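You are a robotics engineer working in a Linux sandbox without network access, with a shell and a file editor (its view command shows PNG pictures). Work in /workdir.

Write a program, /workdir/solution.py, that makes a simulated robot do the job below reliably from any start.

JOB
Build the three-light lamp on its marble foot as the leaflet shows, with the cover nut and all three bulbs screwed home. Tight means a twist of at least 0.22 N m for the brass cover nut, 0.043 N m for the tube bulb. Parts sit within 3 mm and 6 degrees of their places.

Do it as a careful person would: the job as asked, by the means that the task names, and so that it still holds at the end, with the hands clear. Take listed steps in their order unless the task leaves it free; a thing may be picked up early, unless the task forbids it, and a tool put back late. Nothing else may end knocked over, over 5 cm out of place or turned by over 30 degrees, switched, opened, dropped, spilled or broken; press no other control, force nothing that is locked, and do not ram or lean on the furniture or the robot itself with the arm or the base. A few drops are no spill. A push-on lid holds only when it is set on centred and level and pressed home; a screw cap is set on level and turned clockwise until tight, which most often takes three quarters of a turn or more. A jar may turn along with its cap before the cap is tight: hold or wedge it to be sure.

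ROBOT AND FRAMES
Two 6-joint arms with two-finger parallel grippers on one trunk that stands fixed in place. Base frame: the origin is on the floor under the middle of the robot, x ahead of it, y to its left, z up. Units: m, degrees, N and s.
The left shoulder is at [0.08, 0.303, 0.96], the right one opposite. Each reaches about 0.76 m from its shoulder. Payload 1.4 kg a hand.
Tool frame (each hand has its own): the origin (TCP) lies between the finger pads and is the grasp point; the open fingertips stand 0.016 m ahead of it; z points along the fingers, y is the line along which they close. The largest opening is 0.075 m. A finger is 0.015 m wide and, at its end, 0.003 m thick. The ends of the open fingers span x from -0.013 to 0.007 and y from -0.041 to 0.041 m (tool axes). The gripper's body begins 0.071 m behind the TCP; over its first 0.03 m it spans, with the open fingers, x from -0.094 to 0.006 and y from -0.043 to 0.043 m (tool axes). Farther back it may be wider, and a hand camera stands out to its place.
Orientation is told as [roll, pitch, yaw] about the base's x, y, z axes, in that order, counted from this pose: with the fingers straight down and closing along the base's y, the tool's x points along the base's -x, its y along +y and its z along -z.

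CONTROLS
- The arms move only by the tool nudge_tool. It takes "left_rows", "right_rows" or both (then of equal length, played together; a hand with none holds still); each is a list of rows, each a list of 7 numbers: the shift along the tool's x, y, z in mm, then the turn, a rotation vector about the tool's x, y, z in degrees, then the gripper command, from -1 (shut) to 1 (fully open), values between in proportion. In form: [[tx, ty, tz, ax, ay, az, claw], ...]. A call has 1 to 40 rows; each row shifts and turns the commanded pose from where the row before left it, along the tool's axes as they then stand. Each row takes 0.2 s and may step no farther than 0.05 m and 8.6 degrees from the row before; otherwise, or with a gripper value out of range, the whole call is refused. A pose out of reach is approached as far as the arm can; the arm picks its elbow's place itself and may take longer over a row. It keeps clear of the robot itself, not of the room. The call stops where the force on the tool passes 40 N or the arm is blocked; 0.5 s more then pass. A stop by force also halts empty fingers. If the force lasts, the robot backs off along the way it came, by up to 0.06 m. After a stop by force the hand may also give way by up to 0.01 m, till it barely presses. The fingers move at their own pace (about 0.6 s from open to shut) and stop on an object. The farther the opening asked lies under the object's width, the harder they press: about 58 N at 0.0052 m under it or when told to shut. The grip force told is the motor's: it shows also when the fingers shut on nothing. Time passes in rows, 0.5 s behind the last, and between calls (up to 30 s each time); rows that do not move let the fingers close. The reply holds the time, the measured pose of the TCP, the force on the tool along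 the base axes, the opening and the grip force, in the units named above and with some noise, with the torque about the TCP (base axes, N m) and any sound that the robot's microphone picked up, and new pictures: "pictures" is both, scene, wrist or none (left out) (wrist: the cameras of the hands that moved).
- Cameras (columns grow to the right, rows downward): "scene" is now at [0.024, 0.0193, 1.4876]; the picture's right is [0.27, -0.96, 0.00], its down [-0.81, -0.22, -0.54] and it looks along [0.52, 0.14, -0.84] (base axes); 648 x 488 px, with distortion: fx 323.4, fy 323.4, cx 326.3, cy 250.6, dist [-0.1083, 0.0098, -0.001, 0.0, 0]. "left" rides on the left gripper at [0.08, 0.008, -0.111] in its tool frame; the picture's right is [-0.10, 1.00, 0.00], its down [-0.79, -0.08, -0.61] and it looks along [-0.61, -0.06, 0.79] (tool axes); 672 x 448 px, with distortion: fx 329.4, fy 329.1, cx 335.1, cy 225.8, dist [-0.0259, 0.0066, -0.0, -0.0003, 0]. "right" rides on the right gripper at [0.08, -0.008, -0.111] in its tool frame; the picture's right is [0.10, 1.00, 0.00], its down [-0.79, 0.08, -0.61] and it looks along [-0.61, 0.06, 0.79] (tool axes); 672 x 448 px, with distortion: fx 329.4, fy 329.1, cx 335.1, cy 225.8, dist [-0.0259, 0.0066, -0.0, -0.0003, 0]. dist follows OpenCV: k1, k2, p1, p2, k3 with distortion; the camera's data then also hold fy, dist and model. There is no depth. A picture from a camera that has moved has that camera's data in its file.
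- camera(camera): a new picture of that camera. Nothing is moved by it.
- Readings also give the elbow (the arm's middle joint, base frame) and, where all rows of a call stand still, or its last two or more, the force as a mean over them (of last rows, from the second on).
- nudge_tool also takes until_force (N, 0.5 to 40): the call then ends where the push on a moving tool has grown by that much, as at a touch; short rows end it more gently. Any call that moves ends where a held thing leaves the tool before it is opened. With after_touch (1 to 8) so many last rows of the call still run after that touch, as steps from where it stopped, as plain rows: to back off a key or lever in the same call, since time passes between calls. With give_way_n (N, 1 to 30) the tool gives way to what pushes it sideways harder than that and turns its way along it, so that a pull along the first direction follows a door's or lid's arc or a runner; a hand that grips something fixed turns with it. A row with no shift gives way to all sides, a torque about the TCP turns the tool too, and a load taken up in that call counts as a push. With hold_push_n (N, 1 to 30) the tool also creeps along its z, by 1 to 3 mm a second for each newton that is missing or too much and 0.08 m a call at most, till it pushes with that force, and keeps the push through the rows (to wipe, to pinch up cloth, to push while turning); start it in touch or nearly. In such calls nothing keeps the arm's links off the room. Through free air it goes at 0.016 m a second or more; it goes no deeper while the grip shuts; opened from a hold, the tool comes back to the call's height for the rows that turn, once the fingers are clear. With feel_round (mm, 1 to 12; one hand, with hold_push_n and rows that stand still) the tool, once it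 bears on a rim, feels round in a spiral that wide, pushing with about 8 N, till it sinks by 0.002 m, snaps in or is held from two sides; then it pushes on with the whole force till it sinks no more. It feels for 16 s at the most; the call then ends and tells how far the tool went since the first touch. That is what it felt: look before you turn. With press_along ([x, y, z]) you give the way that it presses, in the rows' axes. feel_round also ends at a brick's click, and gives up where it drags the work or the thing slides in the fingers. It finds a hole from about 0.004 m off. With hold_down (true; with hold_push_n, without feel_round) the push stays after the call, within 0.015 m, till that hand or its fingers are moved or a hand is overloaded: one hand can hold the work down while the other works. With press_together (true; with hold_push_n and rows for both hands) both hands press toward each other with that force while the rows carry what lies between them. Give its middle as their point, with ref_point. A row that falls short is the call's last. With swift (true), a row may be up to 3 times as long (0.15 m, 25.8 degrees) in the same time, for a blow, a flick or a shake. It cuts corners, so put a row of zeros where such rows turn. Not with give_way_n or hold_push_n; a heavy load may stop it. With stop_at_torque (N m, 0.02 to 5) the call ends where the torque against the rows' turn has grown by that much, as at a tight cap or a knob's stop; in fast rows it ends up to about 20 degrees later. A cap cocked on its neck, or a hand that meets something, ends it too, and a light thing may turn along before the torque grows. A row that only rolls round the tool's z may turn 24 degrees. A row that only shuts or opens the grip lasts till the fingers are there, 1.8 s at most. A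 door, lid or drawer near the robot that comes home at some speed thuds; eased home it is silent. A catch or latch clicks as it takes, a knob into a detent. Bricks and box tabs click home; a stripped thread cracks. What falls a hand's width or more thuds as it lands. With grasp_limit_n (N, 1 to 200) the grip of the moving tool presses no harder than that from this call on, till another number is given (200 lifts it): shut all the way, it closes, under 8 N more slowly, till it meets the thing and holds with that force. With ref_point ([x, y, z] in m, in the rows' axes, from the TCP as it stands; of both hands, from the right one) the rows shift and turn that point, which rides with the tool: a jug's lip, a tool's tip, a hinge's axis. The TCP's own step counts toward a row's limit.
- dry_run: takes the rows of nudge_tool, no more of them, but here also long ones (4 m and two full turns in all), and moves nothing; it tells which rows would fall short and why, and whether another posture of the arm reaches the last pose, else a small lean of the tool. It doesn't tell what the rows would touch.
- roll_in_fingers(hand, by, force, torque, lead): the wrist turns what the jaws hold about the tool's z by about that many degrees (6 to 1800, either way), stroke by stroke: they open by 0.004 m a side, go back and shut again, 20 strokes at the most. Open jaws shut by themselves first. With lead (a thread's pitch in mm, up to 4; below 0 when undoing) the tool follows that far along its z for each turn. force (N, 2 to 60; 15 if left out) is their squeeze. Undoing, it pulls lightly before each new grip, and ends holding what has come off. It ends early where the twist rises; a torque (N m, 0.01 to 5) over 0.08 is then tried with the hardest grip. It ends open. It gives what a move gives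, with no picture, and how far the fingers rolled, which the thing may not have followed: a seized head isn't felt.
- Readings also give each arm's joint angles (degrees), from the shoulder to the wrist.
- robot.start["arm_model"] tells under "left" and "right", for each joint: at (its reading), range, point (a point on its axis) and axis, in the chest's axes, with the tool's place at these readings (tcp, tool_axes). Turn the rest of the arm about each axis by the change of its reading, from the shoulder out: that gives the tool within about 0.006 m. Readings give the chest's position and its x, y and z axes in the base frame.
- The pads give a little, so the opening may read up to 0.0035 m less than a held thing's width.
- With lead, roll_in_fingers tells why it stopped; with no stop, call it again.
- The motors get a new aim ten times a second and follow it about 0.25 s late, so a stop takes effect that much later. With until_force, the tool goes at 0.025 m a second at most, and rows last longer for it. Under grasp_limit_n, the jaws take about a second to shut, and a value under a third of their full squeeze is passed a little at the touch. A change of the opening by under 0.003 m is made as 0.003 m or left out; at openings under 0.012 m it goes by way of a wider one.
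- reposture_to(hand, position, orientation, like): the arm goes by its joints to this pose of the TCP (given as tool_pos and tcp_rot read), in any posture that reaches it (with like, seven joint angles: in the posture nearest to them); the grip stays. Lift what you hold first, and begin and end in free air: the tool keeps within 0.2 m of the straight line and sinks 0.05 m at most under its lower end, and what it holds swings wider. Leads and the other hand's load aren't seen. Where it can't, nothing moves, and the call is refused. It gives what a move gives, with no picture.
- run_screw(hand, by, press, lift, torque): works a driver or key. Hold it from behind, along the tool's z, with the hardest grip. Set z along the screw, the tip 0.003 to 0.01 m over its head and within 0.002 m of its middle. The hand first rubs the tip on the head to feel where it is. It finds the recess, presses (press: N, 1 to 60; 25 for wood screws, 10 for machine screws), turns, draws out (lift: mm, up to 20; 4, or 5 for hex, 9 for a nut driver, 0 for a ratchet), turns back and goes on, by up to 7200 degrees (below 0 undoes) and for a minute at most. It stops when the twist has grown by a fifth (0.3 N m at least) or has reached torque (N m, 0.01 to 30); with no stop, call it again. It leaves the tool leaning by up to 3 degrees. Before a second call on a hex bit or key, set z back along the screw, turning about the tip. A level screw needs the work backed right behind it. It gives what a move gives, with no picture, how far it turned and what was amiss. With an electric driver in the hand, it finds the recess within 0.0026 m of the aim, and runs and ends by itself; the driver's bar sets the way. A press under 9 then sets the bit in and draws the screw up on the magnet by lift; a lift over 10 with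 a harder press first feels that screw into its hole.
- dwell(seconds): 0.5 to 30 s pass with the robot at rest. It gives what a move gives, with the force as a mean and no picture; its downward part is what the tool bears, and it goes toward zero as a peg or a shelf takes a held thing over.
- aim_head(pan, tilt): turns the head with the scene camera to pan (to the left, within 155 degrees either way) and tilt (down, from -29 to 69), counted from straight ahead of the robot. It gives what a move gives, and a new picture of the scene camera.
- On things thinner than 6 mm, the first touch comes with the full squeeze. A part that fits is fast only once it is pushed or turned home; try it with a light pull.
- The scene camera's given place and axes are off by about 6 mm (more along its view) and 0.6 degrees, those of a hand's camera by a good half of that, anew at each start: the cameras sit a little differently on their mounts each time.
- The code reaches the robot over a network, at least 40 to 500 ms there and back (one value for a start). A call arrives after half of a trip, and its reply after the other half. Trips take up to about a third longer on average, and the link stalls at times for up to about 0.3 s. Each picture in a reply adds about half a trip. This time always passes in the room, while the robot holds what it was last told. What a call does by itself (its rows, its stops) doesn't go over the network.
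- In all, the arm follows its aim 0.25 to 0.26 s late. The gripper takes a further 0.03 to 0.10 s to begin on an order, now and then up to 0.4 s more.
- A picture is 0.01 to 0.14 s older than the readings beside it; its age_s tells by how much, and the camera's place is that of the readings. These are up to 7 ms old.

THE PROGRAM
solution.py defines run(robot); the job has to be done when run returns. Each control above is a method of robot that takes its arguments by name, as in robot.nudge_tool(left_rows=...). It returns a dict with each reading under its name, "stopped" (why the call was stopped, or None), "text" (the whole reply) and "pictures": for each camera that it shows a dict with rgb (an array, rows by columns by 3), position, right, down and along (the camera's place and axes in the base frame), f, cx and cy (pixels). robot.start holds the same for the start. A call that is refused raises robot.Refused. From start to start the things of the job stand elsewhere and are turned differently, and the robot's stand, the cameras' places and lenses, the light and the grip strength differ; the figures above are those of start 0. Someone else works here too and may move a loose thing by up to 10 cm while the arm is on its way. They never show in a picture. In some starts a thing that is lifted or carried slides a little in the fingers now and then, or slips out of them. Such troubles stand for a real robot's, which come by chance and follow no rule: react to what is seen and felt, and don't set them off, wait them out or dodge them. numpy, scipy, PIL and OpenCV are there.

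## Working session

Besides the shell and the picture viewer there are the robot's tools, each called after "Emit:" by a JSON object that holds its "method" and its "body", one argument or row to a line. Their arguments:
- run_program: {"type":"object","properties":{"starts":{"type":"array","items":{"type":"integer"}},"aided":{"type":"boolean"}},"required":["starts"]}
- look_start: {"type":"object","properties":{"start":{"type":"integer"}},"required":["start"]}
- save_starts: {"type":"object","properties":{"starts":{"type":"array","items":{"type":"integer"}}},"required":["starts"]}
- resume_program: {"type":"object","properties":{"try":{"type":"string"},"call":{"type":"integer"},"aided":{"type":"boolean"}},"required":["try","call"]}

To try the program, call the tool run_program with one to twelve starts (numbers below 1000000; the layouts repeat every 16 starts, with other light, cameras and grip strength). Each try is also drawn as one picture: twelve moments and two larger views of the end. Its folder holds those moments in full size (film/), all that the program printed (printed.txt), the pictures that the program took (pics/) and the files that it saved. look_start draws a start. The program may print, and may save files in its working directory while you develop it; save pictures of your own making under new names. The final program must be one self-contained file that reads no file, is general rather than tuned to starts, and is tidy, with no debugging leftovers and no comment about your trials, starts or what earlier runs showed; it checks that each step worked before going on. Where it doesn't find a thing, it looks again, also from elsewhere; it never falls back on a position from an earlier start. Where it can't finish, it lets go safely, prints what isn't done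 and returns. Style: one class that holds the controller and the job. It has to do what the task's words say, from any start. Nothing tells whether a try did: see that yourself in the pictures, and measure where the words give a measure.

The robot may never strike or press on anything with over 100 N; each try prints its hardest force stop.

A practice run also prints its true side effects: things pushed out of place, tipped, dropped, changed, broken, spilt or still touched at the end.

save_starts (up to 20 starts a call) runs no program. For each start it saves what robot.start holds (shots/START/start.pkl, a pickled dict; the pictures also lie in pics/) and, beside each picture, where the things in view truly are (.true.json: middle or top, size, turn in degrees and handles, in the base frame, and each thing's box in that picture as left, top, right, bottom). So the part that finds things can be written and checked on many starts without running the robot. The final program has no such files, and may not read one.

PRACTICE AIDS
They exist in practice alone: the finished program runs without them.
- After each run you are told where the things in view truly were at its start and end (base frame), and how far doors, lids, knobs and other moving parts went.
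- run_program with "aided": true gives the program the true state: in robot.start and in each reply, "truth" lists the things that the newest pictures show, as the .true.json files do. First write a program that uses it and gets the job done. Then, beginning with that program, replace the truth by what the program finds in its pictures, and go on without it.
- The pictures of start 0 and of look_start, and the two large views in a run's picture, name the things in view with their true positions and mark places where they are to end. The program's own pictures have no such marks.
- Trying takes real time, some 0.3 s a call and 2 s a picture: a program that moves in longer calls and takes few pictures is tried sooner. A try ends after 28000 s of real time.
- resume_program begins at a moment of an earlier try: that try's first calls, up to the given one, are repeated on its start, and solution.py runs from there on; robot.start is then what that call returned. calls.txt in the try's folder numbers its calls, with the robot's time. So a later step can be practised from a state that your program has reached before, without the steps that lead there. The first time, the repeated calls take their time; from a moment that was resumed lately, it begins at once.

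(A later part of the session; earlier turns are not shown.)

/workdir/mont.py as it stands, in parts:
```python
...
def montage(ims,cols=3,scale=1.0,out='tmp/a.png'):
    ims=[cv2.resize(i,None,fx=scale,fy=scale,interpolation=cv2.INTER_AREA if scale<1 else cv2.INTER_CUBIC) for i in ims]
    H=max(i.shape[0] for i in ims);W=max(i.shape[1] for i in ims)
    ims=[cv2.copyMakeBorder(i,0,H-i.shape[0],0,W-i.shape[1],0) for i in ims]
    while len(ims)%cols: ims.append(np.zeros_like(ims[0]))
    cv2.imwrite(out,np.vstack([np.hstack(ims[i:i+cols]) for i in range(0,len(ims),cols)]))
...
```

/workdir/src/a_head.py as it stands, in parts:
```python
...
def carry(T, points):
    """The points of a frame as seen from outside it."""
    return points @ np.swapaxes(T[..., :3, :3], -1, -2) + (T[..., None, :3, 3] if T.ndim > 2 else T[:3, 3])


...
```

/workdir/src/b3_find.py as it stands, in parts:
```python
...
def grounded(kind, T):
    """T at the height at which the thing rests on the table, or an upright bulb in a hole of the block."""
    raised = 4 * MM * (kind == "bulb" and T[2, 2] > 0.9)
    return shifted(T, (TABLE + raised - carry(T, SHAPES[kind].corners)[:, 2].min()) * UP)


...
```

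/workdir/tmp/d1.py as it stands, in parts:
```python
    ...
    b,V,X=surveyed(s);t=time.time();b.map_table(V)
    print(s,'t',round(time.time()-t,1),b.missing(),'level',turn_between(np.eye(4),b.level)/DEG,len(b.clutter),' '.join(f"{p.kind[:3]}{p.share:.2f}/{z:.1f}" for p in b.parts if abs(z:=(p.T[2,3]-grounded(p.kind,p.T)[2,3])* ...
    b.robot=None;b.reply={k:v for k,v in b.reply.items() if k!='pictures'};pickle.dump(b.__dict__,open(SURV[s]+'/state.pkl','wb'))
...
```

Emit:
{"method": "run_program", "body": {
  "starts": [1,3,4,5,8,9,10,12,13,15]
}}

```text
start 1: the program ran to its end; ended at 49 s after 11 calls; force stops 0; side effects: none; picture: runs/012_start1/film.png
truly, at the start (base frame, m): marble lamp foot middle [0.383, 0.036, 0.799], turned -89.0 degrees; turned red column middle [0.468, -0.108, 0.769], turned -114.0 degrees; brass arm hub middle [0.38, -0.143, 0.751], turned 23.0 degrees; black lamp arm middle [0.27, -0.296, 0.78], turned -90.0 degrees; brass drip cup middle [0.281, 0.19, 0.745], turned -69.0 degrees; cream candle sleeve middle [0.262, 0.09, 0.765], turned -103.0 degrees; indigo candle shade middle [0.25, 0.501, 0.775], turned 17.0 degrees; black lamp arm middle [0.269, -0.203, 0.78], turned 179.0 degrees; brass drip cup middle [0.367, 0.188, 0.745], turned 44.0 degrees; cream candle sleeve middle [0.236, 0.276, 0.765], turned -125.0 degrees; indigo candle shade middle [0.392, 0.45, 0.775], turned -98.0 degrees; black lamp arm middle [0.396, -0.342, 0.78], turned -84.0 degrees; brass drip cup middle [0.47, 0.154, 0.745], turned -84.0 degrees; cream candle sleeve middle [0.315, 0.292, 0.765], turned -63.0 degrees; indigo candle shade middle [0.422, 0.303, 0.775], turned -86.0 degrees; brass cover nut middle [0.249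, -0.001, 0.761], turned -11.0 degrees
truly, at the end (base frame, m): marble lamp foot middle [0.383, 0.036, 0.799], turned -89.0 degrees; turned red column middle [0.468, -0.108, 0.769], turned -114.0 degrees; brass arm hub middle [0.38, -0.143, 0.751], turned 23.0 degrees; black lamp arm middle [0.27, -0.296, 0.78], turned -90.0 degrees; brass drip cup middle [0.281, 0.19, 0.745], turned -69.0 degrees; cream candle sleeve middle [0.262, 0.09, 0.765], turned -103.0 degrees; indigo candle shade middle [0.25, 0.501, 0.775], turned 17.0 degrees; black lamp arm middle [0.269, -0.203, 0.78], turned 179.0 degrees; brass drip cup middle [0.367, 0.188, 0.745], turned 44.0 degrees; cream candle sleeve middle [0.236, 0.276, 0.765], turned -125.0 degrees; indigo candle shade middle [0.392, 0.45, 0.775], turned -98.0 degrees; black lamp arm middle [0.396, -0.342, 0.78], turned -84.0 degrees; brass drip cup middle [0.47, 0.154, 0.745], turned -84.0 degrees; cream candle sleeve middle [0.315, 0.292, 0.765], turned -63.0 degrees; indigo candle shade middle [0.422, 0.303, 0.775], turned -86.0 degrees; brass cover nut middle [0.249, -0.001, 0.761], turned -11.0 degrees

start 3: the program ran to its end; ended at 52 s after 11 calls; force stops 0; side effects: none; picture: runs/012_start3/film.png
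truly, at the start (base frame, m): marble lamp foot middle [0.423, 0.057, 0.799], turned -178.0 degrees; turned red column middle [0.368, -0.149, 0.769], turned -87.0 degrees; brass arm hub middle [0.281, -0.143, 0.751], turned -58.0 degrees; black lamp arm middle [0.283, -0.294, 0.78], turned -84.0 degrees; brass drip cup middle [0.342, 0.189, 0.745], turned 166.0 degrees; cream candle sleeve middle [0.302, 0.095, 0.765], turned 65.0 degrees; indigo candle shade middle [0.311, 0.53, 0.775], turned 48.0 degrees; black lamp arm middle [0.324, -0.06, 0.78], turned 167.0 degrees; brass drip cup middle [0.236, 0.205, 0.745], turned 160.0 degrees; cream candle sleeve middle [0.301, 0.356, 0.765], turned 84.0 degrees; indigo candle shade middle [0.454, 0.496, 0.775], turned 87.0 degrees; black lamp arm middle [0.437, -0.387, 0.78], turned -79.0 degrees; brass drip cup middle [0.426, 0.191, 0.745], turned -84.0 degrees; cream candle sleeve middle [0.307, 0.257, 0.765], turned -6.0 degrees; indigo candle shade middle [0.491, 0.341, 0.775], turned -82.0 degrees; brass cover nut middle [0.469, -0.117, 0.761], turned 167.0 degrees
truly, at the end (base frame, m): marble lamp foot middle [0.423, 0.057, 0.799], turned -178.0 degrees; turned red column middle [0.368, -0.149, 0.769], turned -87.0 degrees; brass arm hub middle [0.281, -0.143, 0.751], turned -58.0 degrees; black lamp arm middle [0.283, -0.294, 0.78], turned -84.0 degrees; brass drip cup middle [0.342, 0.189, 0.745], turned 166.0 degrees; cream candle sleeve middle [0.302, 0.095, 0.765], turned 65.0 degrees; indigo candle shade middle [0.311, 0.53, 0.775], turned 48.0 degrees; black lamp arm middle [0.324, -0.06, 0.78], turned 167.0 degrees; brass drip cup middle [0.236, 0.205, 0.745], turned 160.0 degrees; cream candle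 sleeve middle [0.301, 0.356, 0.765], turned 84.0 degrees; indigo candle shade middle [0.454, 0.496, 0.775], turned 87.0 degrees; black lamp arm middle [0.437, -0.387, 0.78], turned -79.0 degrees; brass drip cup middle [0.426, 0.191, 0.745], turned -84.0 degrees; cream candle sleeve middle [0.307, 0.257, 0.765], turned -6.0 degrees; indigo candle shade middle [0.491, 0.341, 0.775], turned -82.0 degrees; brass cover nut middle [0.469, -0.117, 0.761], turned 167.0 degrees

start 4: the program ran to its end; ended at 47 s after 11 calls; force stops 0; side effects: none; picture: runs/012_start4/film.png
truly, at the start (base frame, m): marble lamp foot middle [0.446, 0.015, 0.799], turned -10.0 degrees; turned red column middle [0.475, -0.136, 0.769], turned -84.0 degrees; brass arm hub middle [0.375, -0.153, 0.751], turned 60.0 degrees; black lamp arm middle [0.297, 0.009, 0.78], turned -172.0 degrees; brass drip cup middle [0.312, 0.188, 0.745], turned -137.0 degrees; cream candle sleeve middle [0.283, 0.083, 0.765], turned -71.0 degrees; indigo candle shade middle [0.325, 0.519, 0.775], turned -19.0 degrees; black lamp arm middle [0.296, -0.281, 0.78], turned -19.0 degrees; brass drip cup middle [0.363, 0.356, 0.745], turned 44.0 degrees; cream candle sleeve middle [0.269, 0.307, 0.765], turned 59.0 degrees; indigo candle shade middle [0.473, 0.498, 0.775], turned 161.0 degrees; black lamp arm middle [0.421, -0.276, 0.78], turned 90.0 degrees; brass drip cup middle [0.397, 0.166, 0.745], turned -103.0 degrees; cream candle sleeve middle [0.455, 0.235, 0.765], turned -94.0 degrees; indigo candle shade middle [0.488, 0.345, 0.775], turned -95.0 degrees; brass cover nut middle [0.258, -0.197, 0.761], turned 137.0 degrees
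truly, at the end (base frame, m): marble lamp foot middle [0.446, 0.015, 0.799], turned -10.0 degrees; turned red column middle [0.475, -0.136, 0.769], turned -84.0 degrees; brass arm hub middle [0.375, -0.153, 0.751], turned 60.0 degrees; black lamp arm middle [0.297, 0.009, 0.78], turned -172.0 degrees; brass drip cup middle [0.312, 0.188, 0.745], turned -137.0 degrees; cream candle sleeve middle [0.283, 0.083, 0.765], turned -71.0 degrees; indigo candle shade middle [0.325, 0.519, 0.775], turned -19.0 degrees; black lamp arm middle [0.296, -0.281, 0.78], turned -19.0 degrees; brass drip cup middle [0.363, 0.356, 0.745], turned 44.0 degrees; cream candle sleeve middle [0.269, 0.307, 0.765], turned 59.0 degrees; indigo candle shade middle [0.473, 0.498, 0.775], turned 161.0 degrees; black lamp arm middle [0.421, -0.276, 0.78], turned 90.0 degrees; brass drip cup middle [0.397, 0.166, 0.745], turned -103.0 degrees; cream candle sleeve middle [0.455, 0.235, 0.765], turned -94.0 degrees; indigo candle shade middle [0.488, 0.345, 0.775], turned -95.0 degrees; brass cover nut middle [0.258, -0.197, 0.761], turned 137.0 degrees

start 5: the program ran to its end; ended at 51 s after 11 calls; force stops 0; side effects: none; picture: runs/012_start5/film.png
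truly, at the start (base frame, m): marble lamp foot middle [0.466, 0.114, 0.799], turned 92.0 degrees; turned red column middle [0.249, 0.016, 0.769], turned -8.0 degrees; brass arm hub middle [0.377, -0.354, 0.751], turned 163.0 degrees; black lamp arm middle [0.312, -0.25, 0.78], turned -158.0 degrees; brass drip cup middle [0.377, 0.302, 0.745], turned -13.0 degrees; cream candle sleeve middle [0.348, 0.186, 0.765], turned 165.0 degrees; indigo candle shade middle [0.308, 0.566, 0.775], turned -32.0 degrees; black lamp arm middle [0.315, 0.021, 0.78], turned 94.0 degrees; brass drip cup middle [0.452, 0.586, 0.745], turned -77.0 degrees; cream candle sleeve middle [0.288, 0.319, 0.765], turned -92.0 degrees; indigo candle shade middle [0.477, 0.481, 0.775], turned -85.0 degrees; black lamp arm middle [0.393, -0.059, 0.78], turned 120.0 degrees; brass drip cup middle [0.48, 0.229, 0.745], turned -83.0 degrees; cream candle sleeve middle [0.255, 0.204, 0.765], turned 96.0 degrees; indigo candle shade middle [0.478, 0.342, 0.775], turned -86.0 degrees; brass cover nut middle [0.5, -0.101, 0.761], turned 12.0 degrees
truly, at the end (base frame, m): marble lamp foot middle [0.466, 0.114, 0.799], turned 92.0 degrees; turned red column middle [0.249, 0.016, 0.769], turned -8.0 degrees; brass arm hub middle [0.377, -0.354, 0.751], turned 163.0 degrees; black lamp arm middle [0.312, -0.25, 0.78], turned -158.0 degrees; brass drip cup middle [0.377, 0.302, 0.745], turned -13.0 degrees; cream candle sleeve middle [0.348, 0.186, 0.765], turned 165.0 degrees; indigo candle shade middle [0.308, 0.566, 0.775], turned -32.0 degrees; black lamp arm middle [0.315, 0.021, 0.78], turned 94.0 degrees; brass drip cup middle [0.452, 0.586, 0.745], turned -77.0 degrees; cream candle sleeve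 middle [0.288, 0.319, 0.765], turned -92.0 degrees; indigo candle shade middle [0.477, 0.481, 0.775], turned -85.0 degrees; black lamp arm middle [0.393, -0.059, 0.78], turned 120.0 degrees; brass drip cup middle [0.48, 0.229, 0.745], turned -83.0 degrees; cream candle sleeve middle [0.255, 0.204, 0.765], turned 96.0 degrees; indigo candle shade middle [0.478, 0.342, 0.775], turned -86.0 degrees; brass cover nut middle [0.5, -0.101, 0.761], turned 12.0 degrees

start 8: the program ran to its end; ended at 45 s after 11 calls; force stops 0; side effects: none; picture: runs/012_start8/film.png
truly, at the start (base frame, m): marble lamp foot middle [0.568, 0.111, 0.799], turned 168.0 degrees; turned red column middle [0.482, -0.037, 0.769], turned -163.0 degrees; brass arm hub middle [0.368, -0.072, 0.751], turned 18.0 degrees; black lamp arm middle [0.391, -0.34, 0.78], turned 17.0 degrees; brass drip cup middle [0.435, 0.194, 0.745], turned 99.0 degrees; cream candle sleeve middle [0.393, 0.275, 0.765], turned -9.0 degrees; indigo candle shade middle [0.439, 0.547, 0.775], turned -91.0 degrees; black lamp arm middle [0.441, -0.174, 0.78], turned -30.0 degrees; brass drip cup middle [0.529, 0.245, 0.745], turned -94.0 degrees; cream candle sleeve middle [0.388, 0.365, 0.765], turned -103.0 degrees; indigo candle shade middle [0.589, 0.536, 0.775], turned -8.0 degrees; black lamp arm middle [0.54, -0.176, 0.78], turned -67.0 degrees; brass drip cup middle [0.604, 0.262, 0.745], turned -87.0 degrees; cream candle sleeve middle [0.491, 0.329, 0.765], turned -29.0 degrees; indigo candle shade middle [0.588, 0.374, 0.775], turned -99.0 degrees; brass cover nut middle [0.417, 0.067, 0.761], turned -151.0 degrees
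truly, at the end (base frame, m): marble lamp foot middle [0.568, 0.111, 0.799], turned 168.0 degrees; turned red column middle [0.482, -0.037, 0.769], turned -163.0 degrees; brass arm hub middle [0.368, -0.072, 0.751], turned 18.0 degrees; black lamp arm middle [0.391, -0.34, 0.78], turned 17.0 degrees; brass drip cup middle [0.435, 0.194, 0.745], turned 99.0 degrees; cream candle sleeve middle [0.393, 0.275, 0.765], turned -9.0 degrees; indigo candle shade middle [0.439, 0.547, 0.775], turned -91.0 degrees; black lamp arm middle [0.441, -0.174, 0.78], turned -30.0 degrees; brass drip cup middle [0.529, 0.245, 0.745], turned -94.0 degrees; cream candle sleeve middle [0.388, 0.365, 0.765], turned -103.0 degrees; black lamp arm middle [0.54, -0.176, 0.78], turned -67.0 degrees; brass drip cup middle [0.604, 0.262, 0.745], turned -87.0 degrees; cream candle sleeve middle [0.491, 0.329, 0.765], turned -29.0 degrees; indigo candle shade middle [0.588, 0.374, 0.775], turned -99.0 degrees; brass cover nut middle [0.417, 0.067, 0.761], turned -151.0 degrees; tube bulb middle [0.36, -0.231, 0.752], turned -177.0 degrees

start 9: the program ran to its end; ended at 45 s after 11 calls; force stops 0; side effects: none; picture: runs/012_start9/film.png
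truly, at the start (base frame, m): marble lamp foot middle [0.497, 0.104, 0.799], turned -90.0 degrees; turned red column middle [0.328, 0.063, 0.769], turned 130.0 degrees; brass arm hub middle [0.32, -0.152, 0.751], turned -145.0 degrees; black lamp arm middle [0.282, -0.322, 0.78], turned -114.0 degrees; brass drip cup middle [0.4, 0.326, 0.745], turned 133.0 degrees; cream candle sleeve middle [0.324, 0.302, 0.765], turned -112.0 degrees; indigo candle shade middle [0.357, 0.557, 0.775], turned -4.0 degrees; black lamp arm middle [0.478, -0.124, 0.78], turned -73.0 degrees; brass drip cup middle [0.468, 0.235, 0.745], turned -59.0 degrees; cream candle sleeve middle [0.353, 0.427, 0.765], turned -158.0 degrees; indigo candle shade middle [0.525, 0.485, 0.775], turned -73.0 degrees; black lamp arm middle [0.558, -0.112, 0.78], turned 100.0 degrees; brass drip cup middle [0.555, 0.223, 0.745], turned -84.0 degrees; cream candle sleeve middle [0.374, 0.136, 0.765], turned 99.0 degrees; indigo candle shade middle [0.534, 0.344, 0.775], turned -83.0 degrees; brass cover nut middle [0.332, -0.027, 0.761], turned -158.0 degrees
truly, at the end (base frame, m): marble lamp foot middle [0.497, 0.104, 0.799], turned -90.0 degrees; turned red column middle [0.328, 0.063, 0.769], turned 130.0 degrees; brass arm hub middle [0.32, -0.152, 0.751], turned -145.0 degrees; black lamp arm middle [0.282, -0.322, 0.78], turned -114.0 degrees; brass drip cup middle [0.4, 0.326, 0.745], turned 133.0 degrees; cream candle sleeve middle [0.324, 0.302, 0.765], turned -112.0 degrees; indigo candle shade middle [0.357, 0.557, 0.775], turned -4.0 degrees; black lamp arm middle [0.478, -0.124, 0.78], turned -73.0 degrees; brass drip cup middle [0.468, 0.235, 0.745], turned -59.0 degrees; cream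 candle sleeve middle [0.353, 0.427, 0.765], turned -158.0 degrees; indigo candle shade middle [0.525, 0.485, 0.775], turned -73.0 degrees; black lamp arm middle [0.558, -0.112, 0.78], turned 100.0 degrees; brass drip cup middle [0.555, 0.223, 0.745], turned -84.0 degrees; cream candle sleeve middle [0.374, 0.136, 0.765], turned 99.0 degrees; indigo candle shade middle [0.534, 0.344, 0.775], turned -83.0 degrees; brass cover nut middle [0.332, -0.027, 0.761], turned -158.0 degrees

start 10: the program ran to its end; ended at 49 s after 11 calls; force stops 0; side effects: none; picture: runs/012_start10/film.png
truly, at the start (base frame, m): marble lamp foot middle [0.465, 0.057, 0.799], turned 98.0 degrees; turned red column middle [0.376, -0.255, 0.769], turned -42.0 degrees; brass arm hub middle [0.333, -0.053, 0.751], turned -123.0 degrees; black lamp arm middle [0.301, -0.229, 0.78], turned 80.0 degrees; brass drip cup middle [0.35, 0.255, 0.745], turned 132.0 degrees; cream candle sleeve middle [0.303, 0.614, 0.765], turned 86.0 degrees; indigo candle shade middle [0.322, 0.483, 0.775], turned -116.0 degrees; black lamp arm middle [0.466, -0.097, 0.78], turned 114.0 degrees; brass drip cup middle [0.379, 0.372, 0.745], turned 7.0 degrees; cream candle sleeve middle [0.328, 0.117, 0.765], turned -79.0 degrees; indigo candle shade middle [0.487, 0.524, 0.775], turned -166.0 degrees; black lamp arm middle [0.468, -0.247, 0.78], turned -86.0 degrees; brass drip cup middle [0.495, 0.254, 0.745], turned 165.0 degrees; cream candle sleeve middle [0.426, 0.172, 0.765], turned -107.0 degrees; indigo candle shade middle [0.484, 0.39, 0.775], turned -93.0 degrees; brass cover nut middle [0.248, -0.114, 0.761], turned 95.0 degrees
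truly, at the end (base frame, m): marble lamp foot middle [0.465, 0.057, 0.799], turned 98.0 degrees; turned red column middle [0.376, -0.255, 0.769], turned -42.0 degrees; brass arm hub middle [0.333, -0.053, 0.751], turned -123.0 degrees; black lamp arm middle [0.301, -0.229, 0.78], turned 80.0 degrees; brass drip cup middle [0.35, 0.255, 0.745], turned 132.0 degrees; cream candle sleeve middle [0.303, 0.614, 0.765], turned 86.0 degrees; indigo candle shade middle [0.322, 0.483, 0.775], turned -116.0 degrees; black lamp arm middle [0.466, -0.097, 0.78], turned 114.0 degrees; brass drip cup middle [0.379, 0.372, 0.745], turned 7.0 degrees; cream candle sleeve middle [0.328, 0.117, 0.765], turned -79.0 degrees; indigo candle shade middle [0.487, 0.524, 0.775], turned -166.0 degrees; black lamp arm middle [0.468, -0.247, 0.78], turned -86.0 degrees; brass drip cup middle [0.495, 0.254, 0.745], turned 165.0 degrees; cream candle sleeve middle [0.426, 0.172, 0.765], turned -107.0 degrees; indigo candle shade middle [0.484, 0.39, 0.775], turned -93.0 degrees; brass cover nut middle [0.248, -0.114, 0.761], turned 95.0 degrees

start 12: the program ran to its end; ended at 45 s after 11 calls; force stops 0; side effects: none; picture: runs/012_start12/film.png
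truly, at the start (base frame, m): marble lamp foot middle [0.483, 0.049, 0.799], turned 2.0 degrees; turned red column middle [0.424, -0.417, 0.769], turned 128.0 degrees; brass arm hub middle [0.442, -0.109, 0.751], turned -4.0 degrees; black lamp arm middle [0.409, -0.325, 0.78], turned -32.0 degrees; brass drip cup middle [0.337, -0.013, 0.745], turned -57.0 degrees; cream candle sleeve middle [0.366, 0.172, 0.765], turned -53.0 degrees; indigo candle shade middle [0.343, 0.534, 0.775], turned -54.0 degrees; black lamp arm middle [0.573, -0.138, 0.78], turned 88.0 degrees; brass drip cup middle [0.454, 0.178, 0.745], turned -105.0 degrees; cream candle sleeve middle [0.389, 0.273, 0.765], turned -58.0 degrees; indigo candle shade middle [0.493, 0.525, 0.775], turned 178.0 degrees; black lamp arm middle [0.506, -0.22, 0.78], turned -75.0 degrees; brass drip cup middle [0.557, 0.24, 0.745], turned -80.0 degrees; cream candle sleeve middle [0.302, 0.29, 0.765], turned -167.0 degrees; indigo candle shade middle [0.509, 0.369, 0.775], turned 15.0 degrees; brass cover nut middle [0.37, -0.155, 0.761], turned -90.0 degrees
truly, at the end (base frame, m): marble lamp foot middle [0.483, 0.049, 0.799], turned 2.0 degrees; turned red column middle [0.424, -0.417, 0.769], turned 128.0 degrees; brass arm hub middle [0.442, -0.109, 0.751], turned -4.0 degrees; black lamp arm middle [0.409, -0.325, 0.78], turned -32.0 degrees; brass drip cup middle [0.337, -0.013, 0.745], turned -57.0 degrees; cream candle sleeve middle [0.366, 0.172, 0.765], turned -53.0 degrees; indigo candle shade middle [0.343, 0.534, 0.775], turned -54.0 degrees; black lamp arm middle [0.573, -0.138, 0.78], turned 88.0 degrees; brass drip cup middle [0.454, 0.178, 0.745], turned -105.0 degrees; cream candle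 sleeve middle [0.389, 0.273, 0.765], turned -58.0 degrees; indigo candle shade middle [0.493, 0.525, 0.775], turned 178.0 degrees; black lamp arm middle [0.506, -0.22, 0.78], turned -75.0 degrees; brass drip cup middle [0.557, 0.24, 0.745], turned -80.0 degrees; cream candle sleeve middle [0.302, 0.29, 0.765], turned -167.0 degrees; indigo candle shade middle [0.509, 0.369, 0.775], turned 15.0 degrees; brass cover nut middle [0.37, -0.155, 0.761], turned -90.0 degrees

start 13: the program ran to its end; ended at 45 s after 11 calls; force stops 0; side effects: none; picture: runs/012_start13/film.png
truly, at the start (base frame, m): marble lamp foot middle [0.431, 0.076, 0.799], turned 173.0 degrees; turned red column middle [0.438, -0.426, 0.769], turned 50.0 degrees; brass arm hub middle [0.411, -0.166, 0.751], turned -105.0 degrees; black lamp arm middle [0.405, -0.247, 0.78], turned 176.0 degrees; brass drip cup middle [0.354, -0.077, 0.745], turned 51.0 degrees; cream candle sleeve middle [0.353, 0.32, 0.765], turned -108.0 degrees; indigo candle shade middle [0.363, 0.544, 0.775], turned 79.0 degrees; black lamp arm middle [0.551, -0.16, 0.78], turned -48.0 degrees; brass drip cup middle [0.403, 0.226, 0.745], turned 3.0 degrees; cream candle sleeve middle [0.343, 0.445, 0.765], turned -31.0 degrees; indigo candle shade middle [0.519, 0.487, 0.775], turned -115.0 degrees; black lamp arm middle [0.449, -0.328, 0.78], turned -49.0 degrees; brass drip cup middle [0.555, 0.209, 0.745], turned -115.0 degrees; cream candle sleeve middle [0.473, 0.225, 0.765], turned 72.0 degrees; indigo candle shade middle [0.538, 0.329, 0.775], turned -100.0 degrees; brass cover nut middle [0.452, -0.059, 0.761], turned -94.0 degrees
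truly, at the end (base frame, m): marble lamp foot middle [0.431, 0.076, 0.799], turned 173.0 degrees; turned red column middle [0.438, -0.426, 0.769], turned 50.0 degrees; brass arm hub middle [0.411, -0.166, 0.751], turned -105.0 degrees; black lamp arm middle [0.405, -0.247, 0.78], turned 176.0 degrees; brass drip cup middle [0.354, -0.077, 0.745], turned 51.0 degrees; cream candle sleeve middle [0.353, 0.32, 0.765], turned -108.0 degrees; indigo candle shade middle [0.363, 0.544, 0.775], turned 79.0 degrees; black lamp arm middle [0.551, -0.16, 0.78], turned -48.0 degrees; brass drip cup middle [0.403, 0.226, 0.745], turned 3.0 degrees; cream candle sleeve middle [0.343, 0.445, 0.765], turned -31.0 degrees; indigo candle shade middle [0.519, 0.487, 0.775], turned -115.0 degrees; black lamp arm middle [0.449, -0.328, 0.78], turned -49.0 degrees; brass drip cup middle [0.555, 0.209, 0.745], turned -115.0 degrees; cream candle sleeve middle [0.473, 0.225, 0.765], turned 72.0 degrees; indigo candle shade middle [0.538, 0.329, 0.775], turned -100.0 degrees; brass cover nut middle [0.452, -0.059, 0.761], turned -94.0 degrees

start 15: the program ran to its end; ended at 51 s after 11 calls; force stops 0; side effects: none; picture: runs/012_start15/film.png
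truly, at the start (base frame, m): marble lamp foot middle [0.472, 0.03, 0.799], turned 90.0 degrees; turned red column middle [0.58, -0.043, 0.769], turned 92.0 degrees; brass arm hub middle [0.305, -0.107, 0.751], turned 84.0 degrees; black lamp arm middle [0.47, -0.399, 0.78], turned 9.0 degrees; brass drip cup middle [0.333, -0.01, 0.745], turned 177.0 degrees; cream candle sleeve middle [0.327, 0.284, 0.765], turned 31.0 degrees; indigo candle shade middle [0.342, 0.506, 0.775], turned -88.0 degrees; black lamp arm middle [0.497, -0.137, 0.78], turned 175.0 degrees; brass drip cup middle [0.461, 0.215, 0.745], turned -87.0 degrees; cream candle sleeve middle [0.317, 0.378, 0.765], turned 155.0 degrees; indigo candle shade middle [0.477, 0.54, 0.775], turned -56.0 degrees; black lamp arm middle [0.489, -0.233, 0.78], turned -98.0 degrees; brass drip cup middle [0.548, 0.236, 0.745], turned -52.0 degrees; cream candle sleeve middle [0.449, 0.142, 0.765], turned 68.0 degrees; indigo candle shade middle [0.464, 0.351, 0.775], turned 96.0 degrees; brass cover nut middle [0.351, 0.151, 0.761], turned 107.0 degrees
truly, at the end (base frame, m): marble lamp foot middle [0.472, 0.03, 0.799], turned 90.0 degrees; turned red column middle [0.58, -0.043, 0.769], turned 92.0 degrees; brass arm hub middle [0.305, -0.107, 0.751], turned 84.0 degrees; black lamp arm middle [0.47, -0.399, 0.78], turned 9.0 degrees; brass drip cup middle [0.333, -0.01, 0.745], turned 177.0 degrees; cream candle sleeve middle [0.327, 0.284, 0.765], turned 31.0 degrees; indigo candle shade middle [0.342, 0.506, 0.775], turned -88.0 degrees; black lamp arm middle [0.497, -0.137, 0.78], turned 175.0 degrees; brass drip cup middle [0.461, 0.215, 0.745], turned -87.0 degrees; cream candle sleeve middle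 [0.317, 0.378, 0.765], turned 155.0 degrees; indigo candle shade middle [0.477, 0.54, 0.775], turned -56.0 degrees; black lamp arm middle [0.489, -0.233, 0.78], turned -98.0 degrees; brass drip cup middle [0.548, 0.236, 0.745], turned -52.0 degrees; cream candle sleeve middle [0.449, 0.142, 0.765], turned 68.0 degrees; indigo candle shade middle [0.464, 0.351, 0.775], turned 96.0 degrees; brass cover nut middle [0.351, 0.151, 0.761], turned 107.0 degrees
```

```bash
cd /workdir
sed -i "s|^SURV=.*|SURV={0:'runs/009_start0',**{s:f'runs/010_start{s}' for s in (2,6,7,11,14)},**{s:f'runs/012_start{s}' for s in (1,3,4,5,8,9,10,12,13,15)}}|" dv.py
export OMP_NUM_THREADS=1 OPENBLAS_NUM_THREADS=1
python - <<'E'
s=open('tmp/d1.py').read()
s=s.replace('''' '.join(f"{p.kind[:3]}{p.share:.2f}/{(carry(p.T,SHAPES[p.kind].corners)[:,2].min()-TABLE)*1000:.1f}" for p in b.parts))''','''' '.join(f"{p.kind[:3]}{p.share:.2f}/{z:.1f}" for p in b.parts if abs(z:=(p.T[2,3]-grounded(p.kind,p.T)[2,3])*1000)>2.5 or p.share<.58))''')
s=s.replace("  montage(ims,2);montage(cr,8,out='tmp/b.png');a,c=cv2.imread('tmp/a.png'),cv2.imread('tmp/b.png');cv2.imwrite('tmp/a.png',np.vstack([a,c[:,:a.shape[1]]]))\n","")
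open('tmp/d1.py','w').write(s)
E
(python tmp/d1.py 1 3 4 5 8 0 2 6 > tmp/o1.txt 2>&1 &) ; python tmp/d1.py 9 10 12 13 15 7 11 14 > tmp/o2.txt 2>&1; sleep 8; grep -v '^ ' tmp/o1.txt tmp/o2.txt -h
```

```text
1 229 5.5
1 t 10.5 {} level [ 0.08 -0.51  0.  ] 15647 
3 145 5.8
3 t 10.6 {} level [-0.15 -0.43  0.  ] 15176 
4 227 6.8
4 t 10.8 {} level [ 0.3  -0.67  0.  ] 14033 
5 195 5.6
5 t 10.5 {} level [ 0.3  -0.86  0.  ] 13540 
8 189 5.4
8 t 10.5 {} level [-0.13 -0.64  0.  ] 9528 
0 t 10.5 {} level [ 0.05 -0.7   0.  ] 13037 
2 t 10.4 {} level [-0.04 -0.75  0.  ] 10375 
6 t 12.6 {} level [-0.07 -0.94  0.  ] 10980 bul0.68/-2.6
9 210 7.1
9 t 10.3 {} level [ 0.19 -0.5   0.  ] 12004 
10 246 5.4
10 t 10.8 {} level [-0.05 -0.45  0.  ] 12729 
12 226 5.7
12 t 10.4 {} level [ 0.06 -0.53  0.  ] 12993 
13 223 6.5
13 t 14.3 {} level [ 0.05 -0.6   0.  ] 12004 
15 248 6.3
15 t 10.6 {} level [-0.09 -0.74  0.  ] 11994 
7 t 9.9 {} level [ 0.27 -0.84  0.  ] 15116 bul0.76/-2.6
11 t 10.3 {} level [ 0.08 -0.96  0.  ] 13175 
14 t 11.0 {} level [-0.18 -0.73  0.  ] 13715 
```

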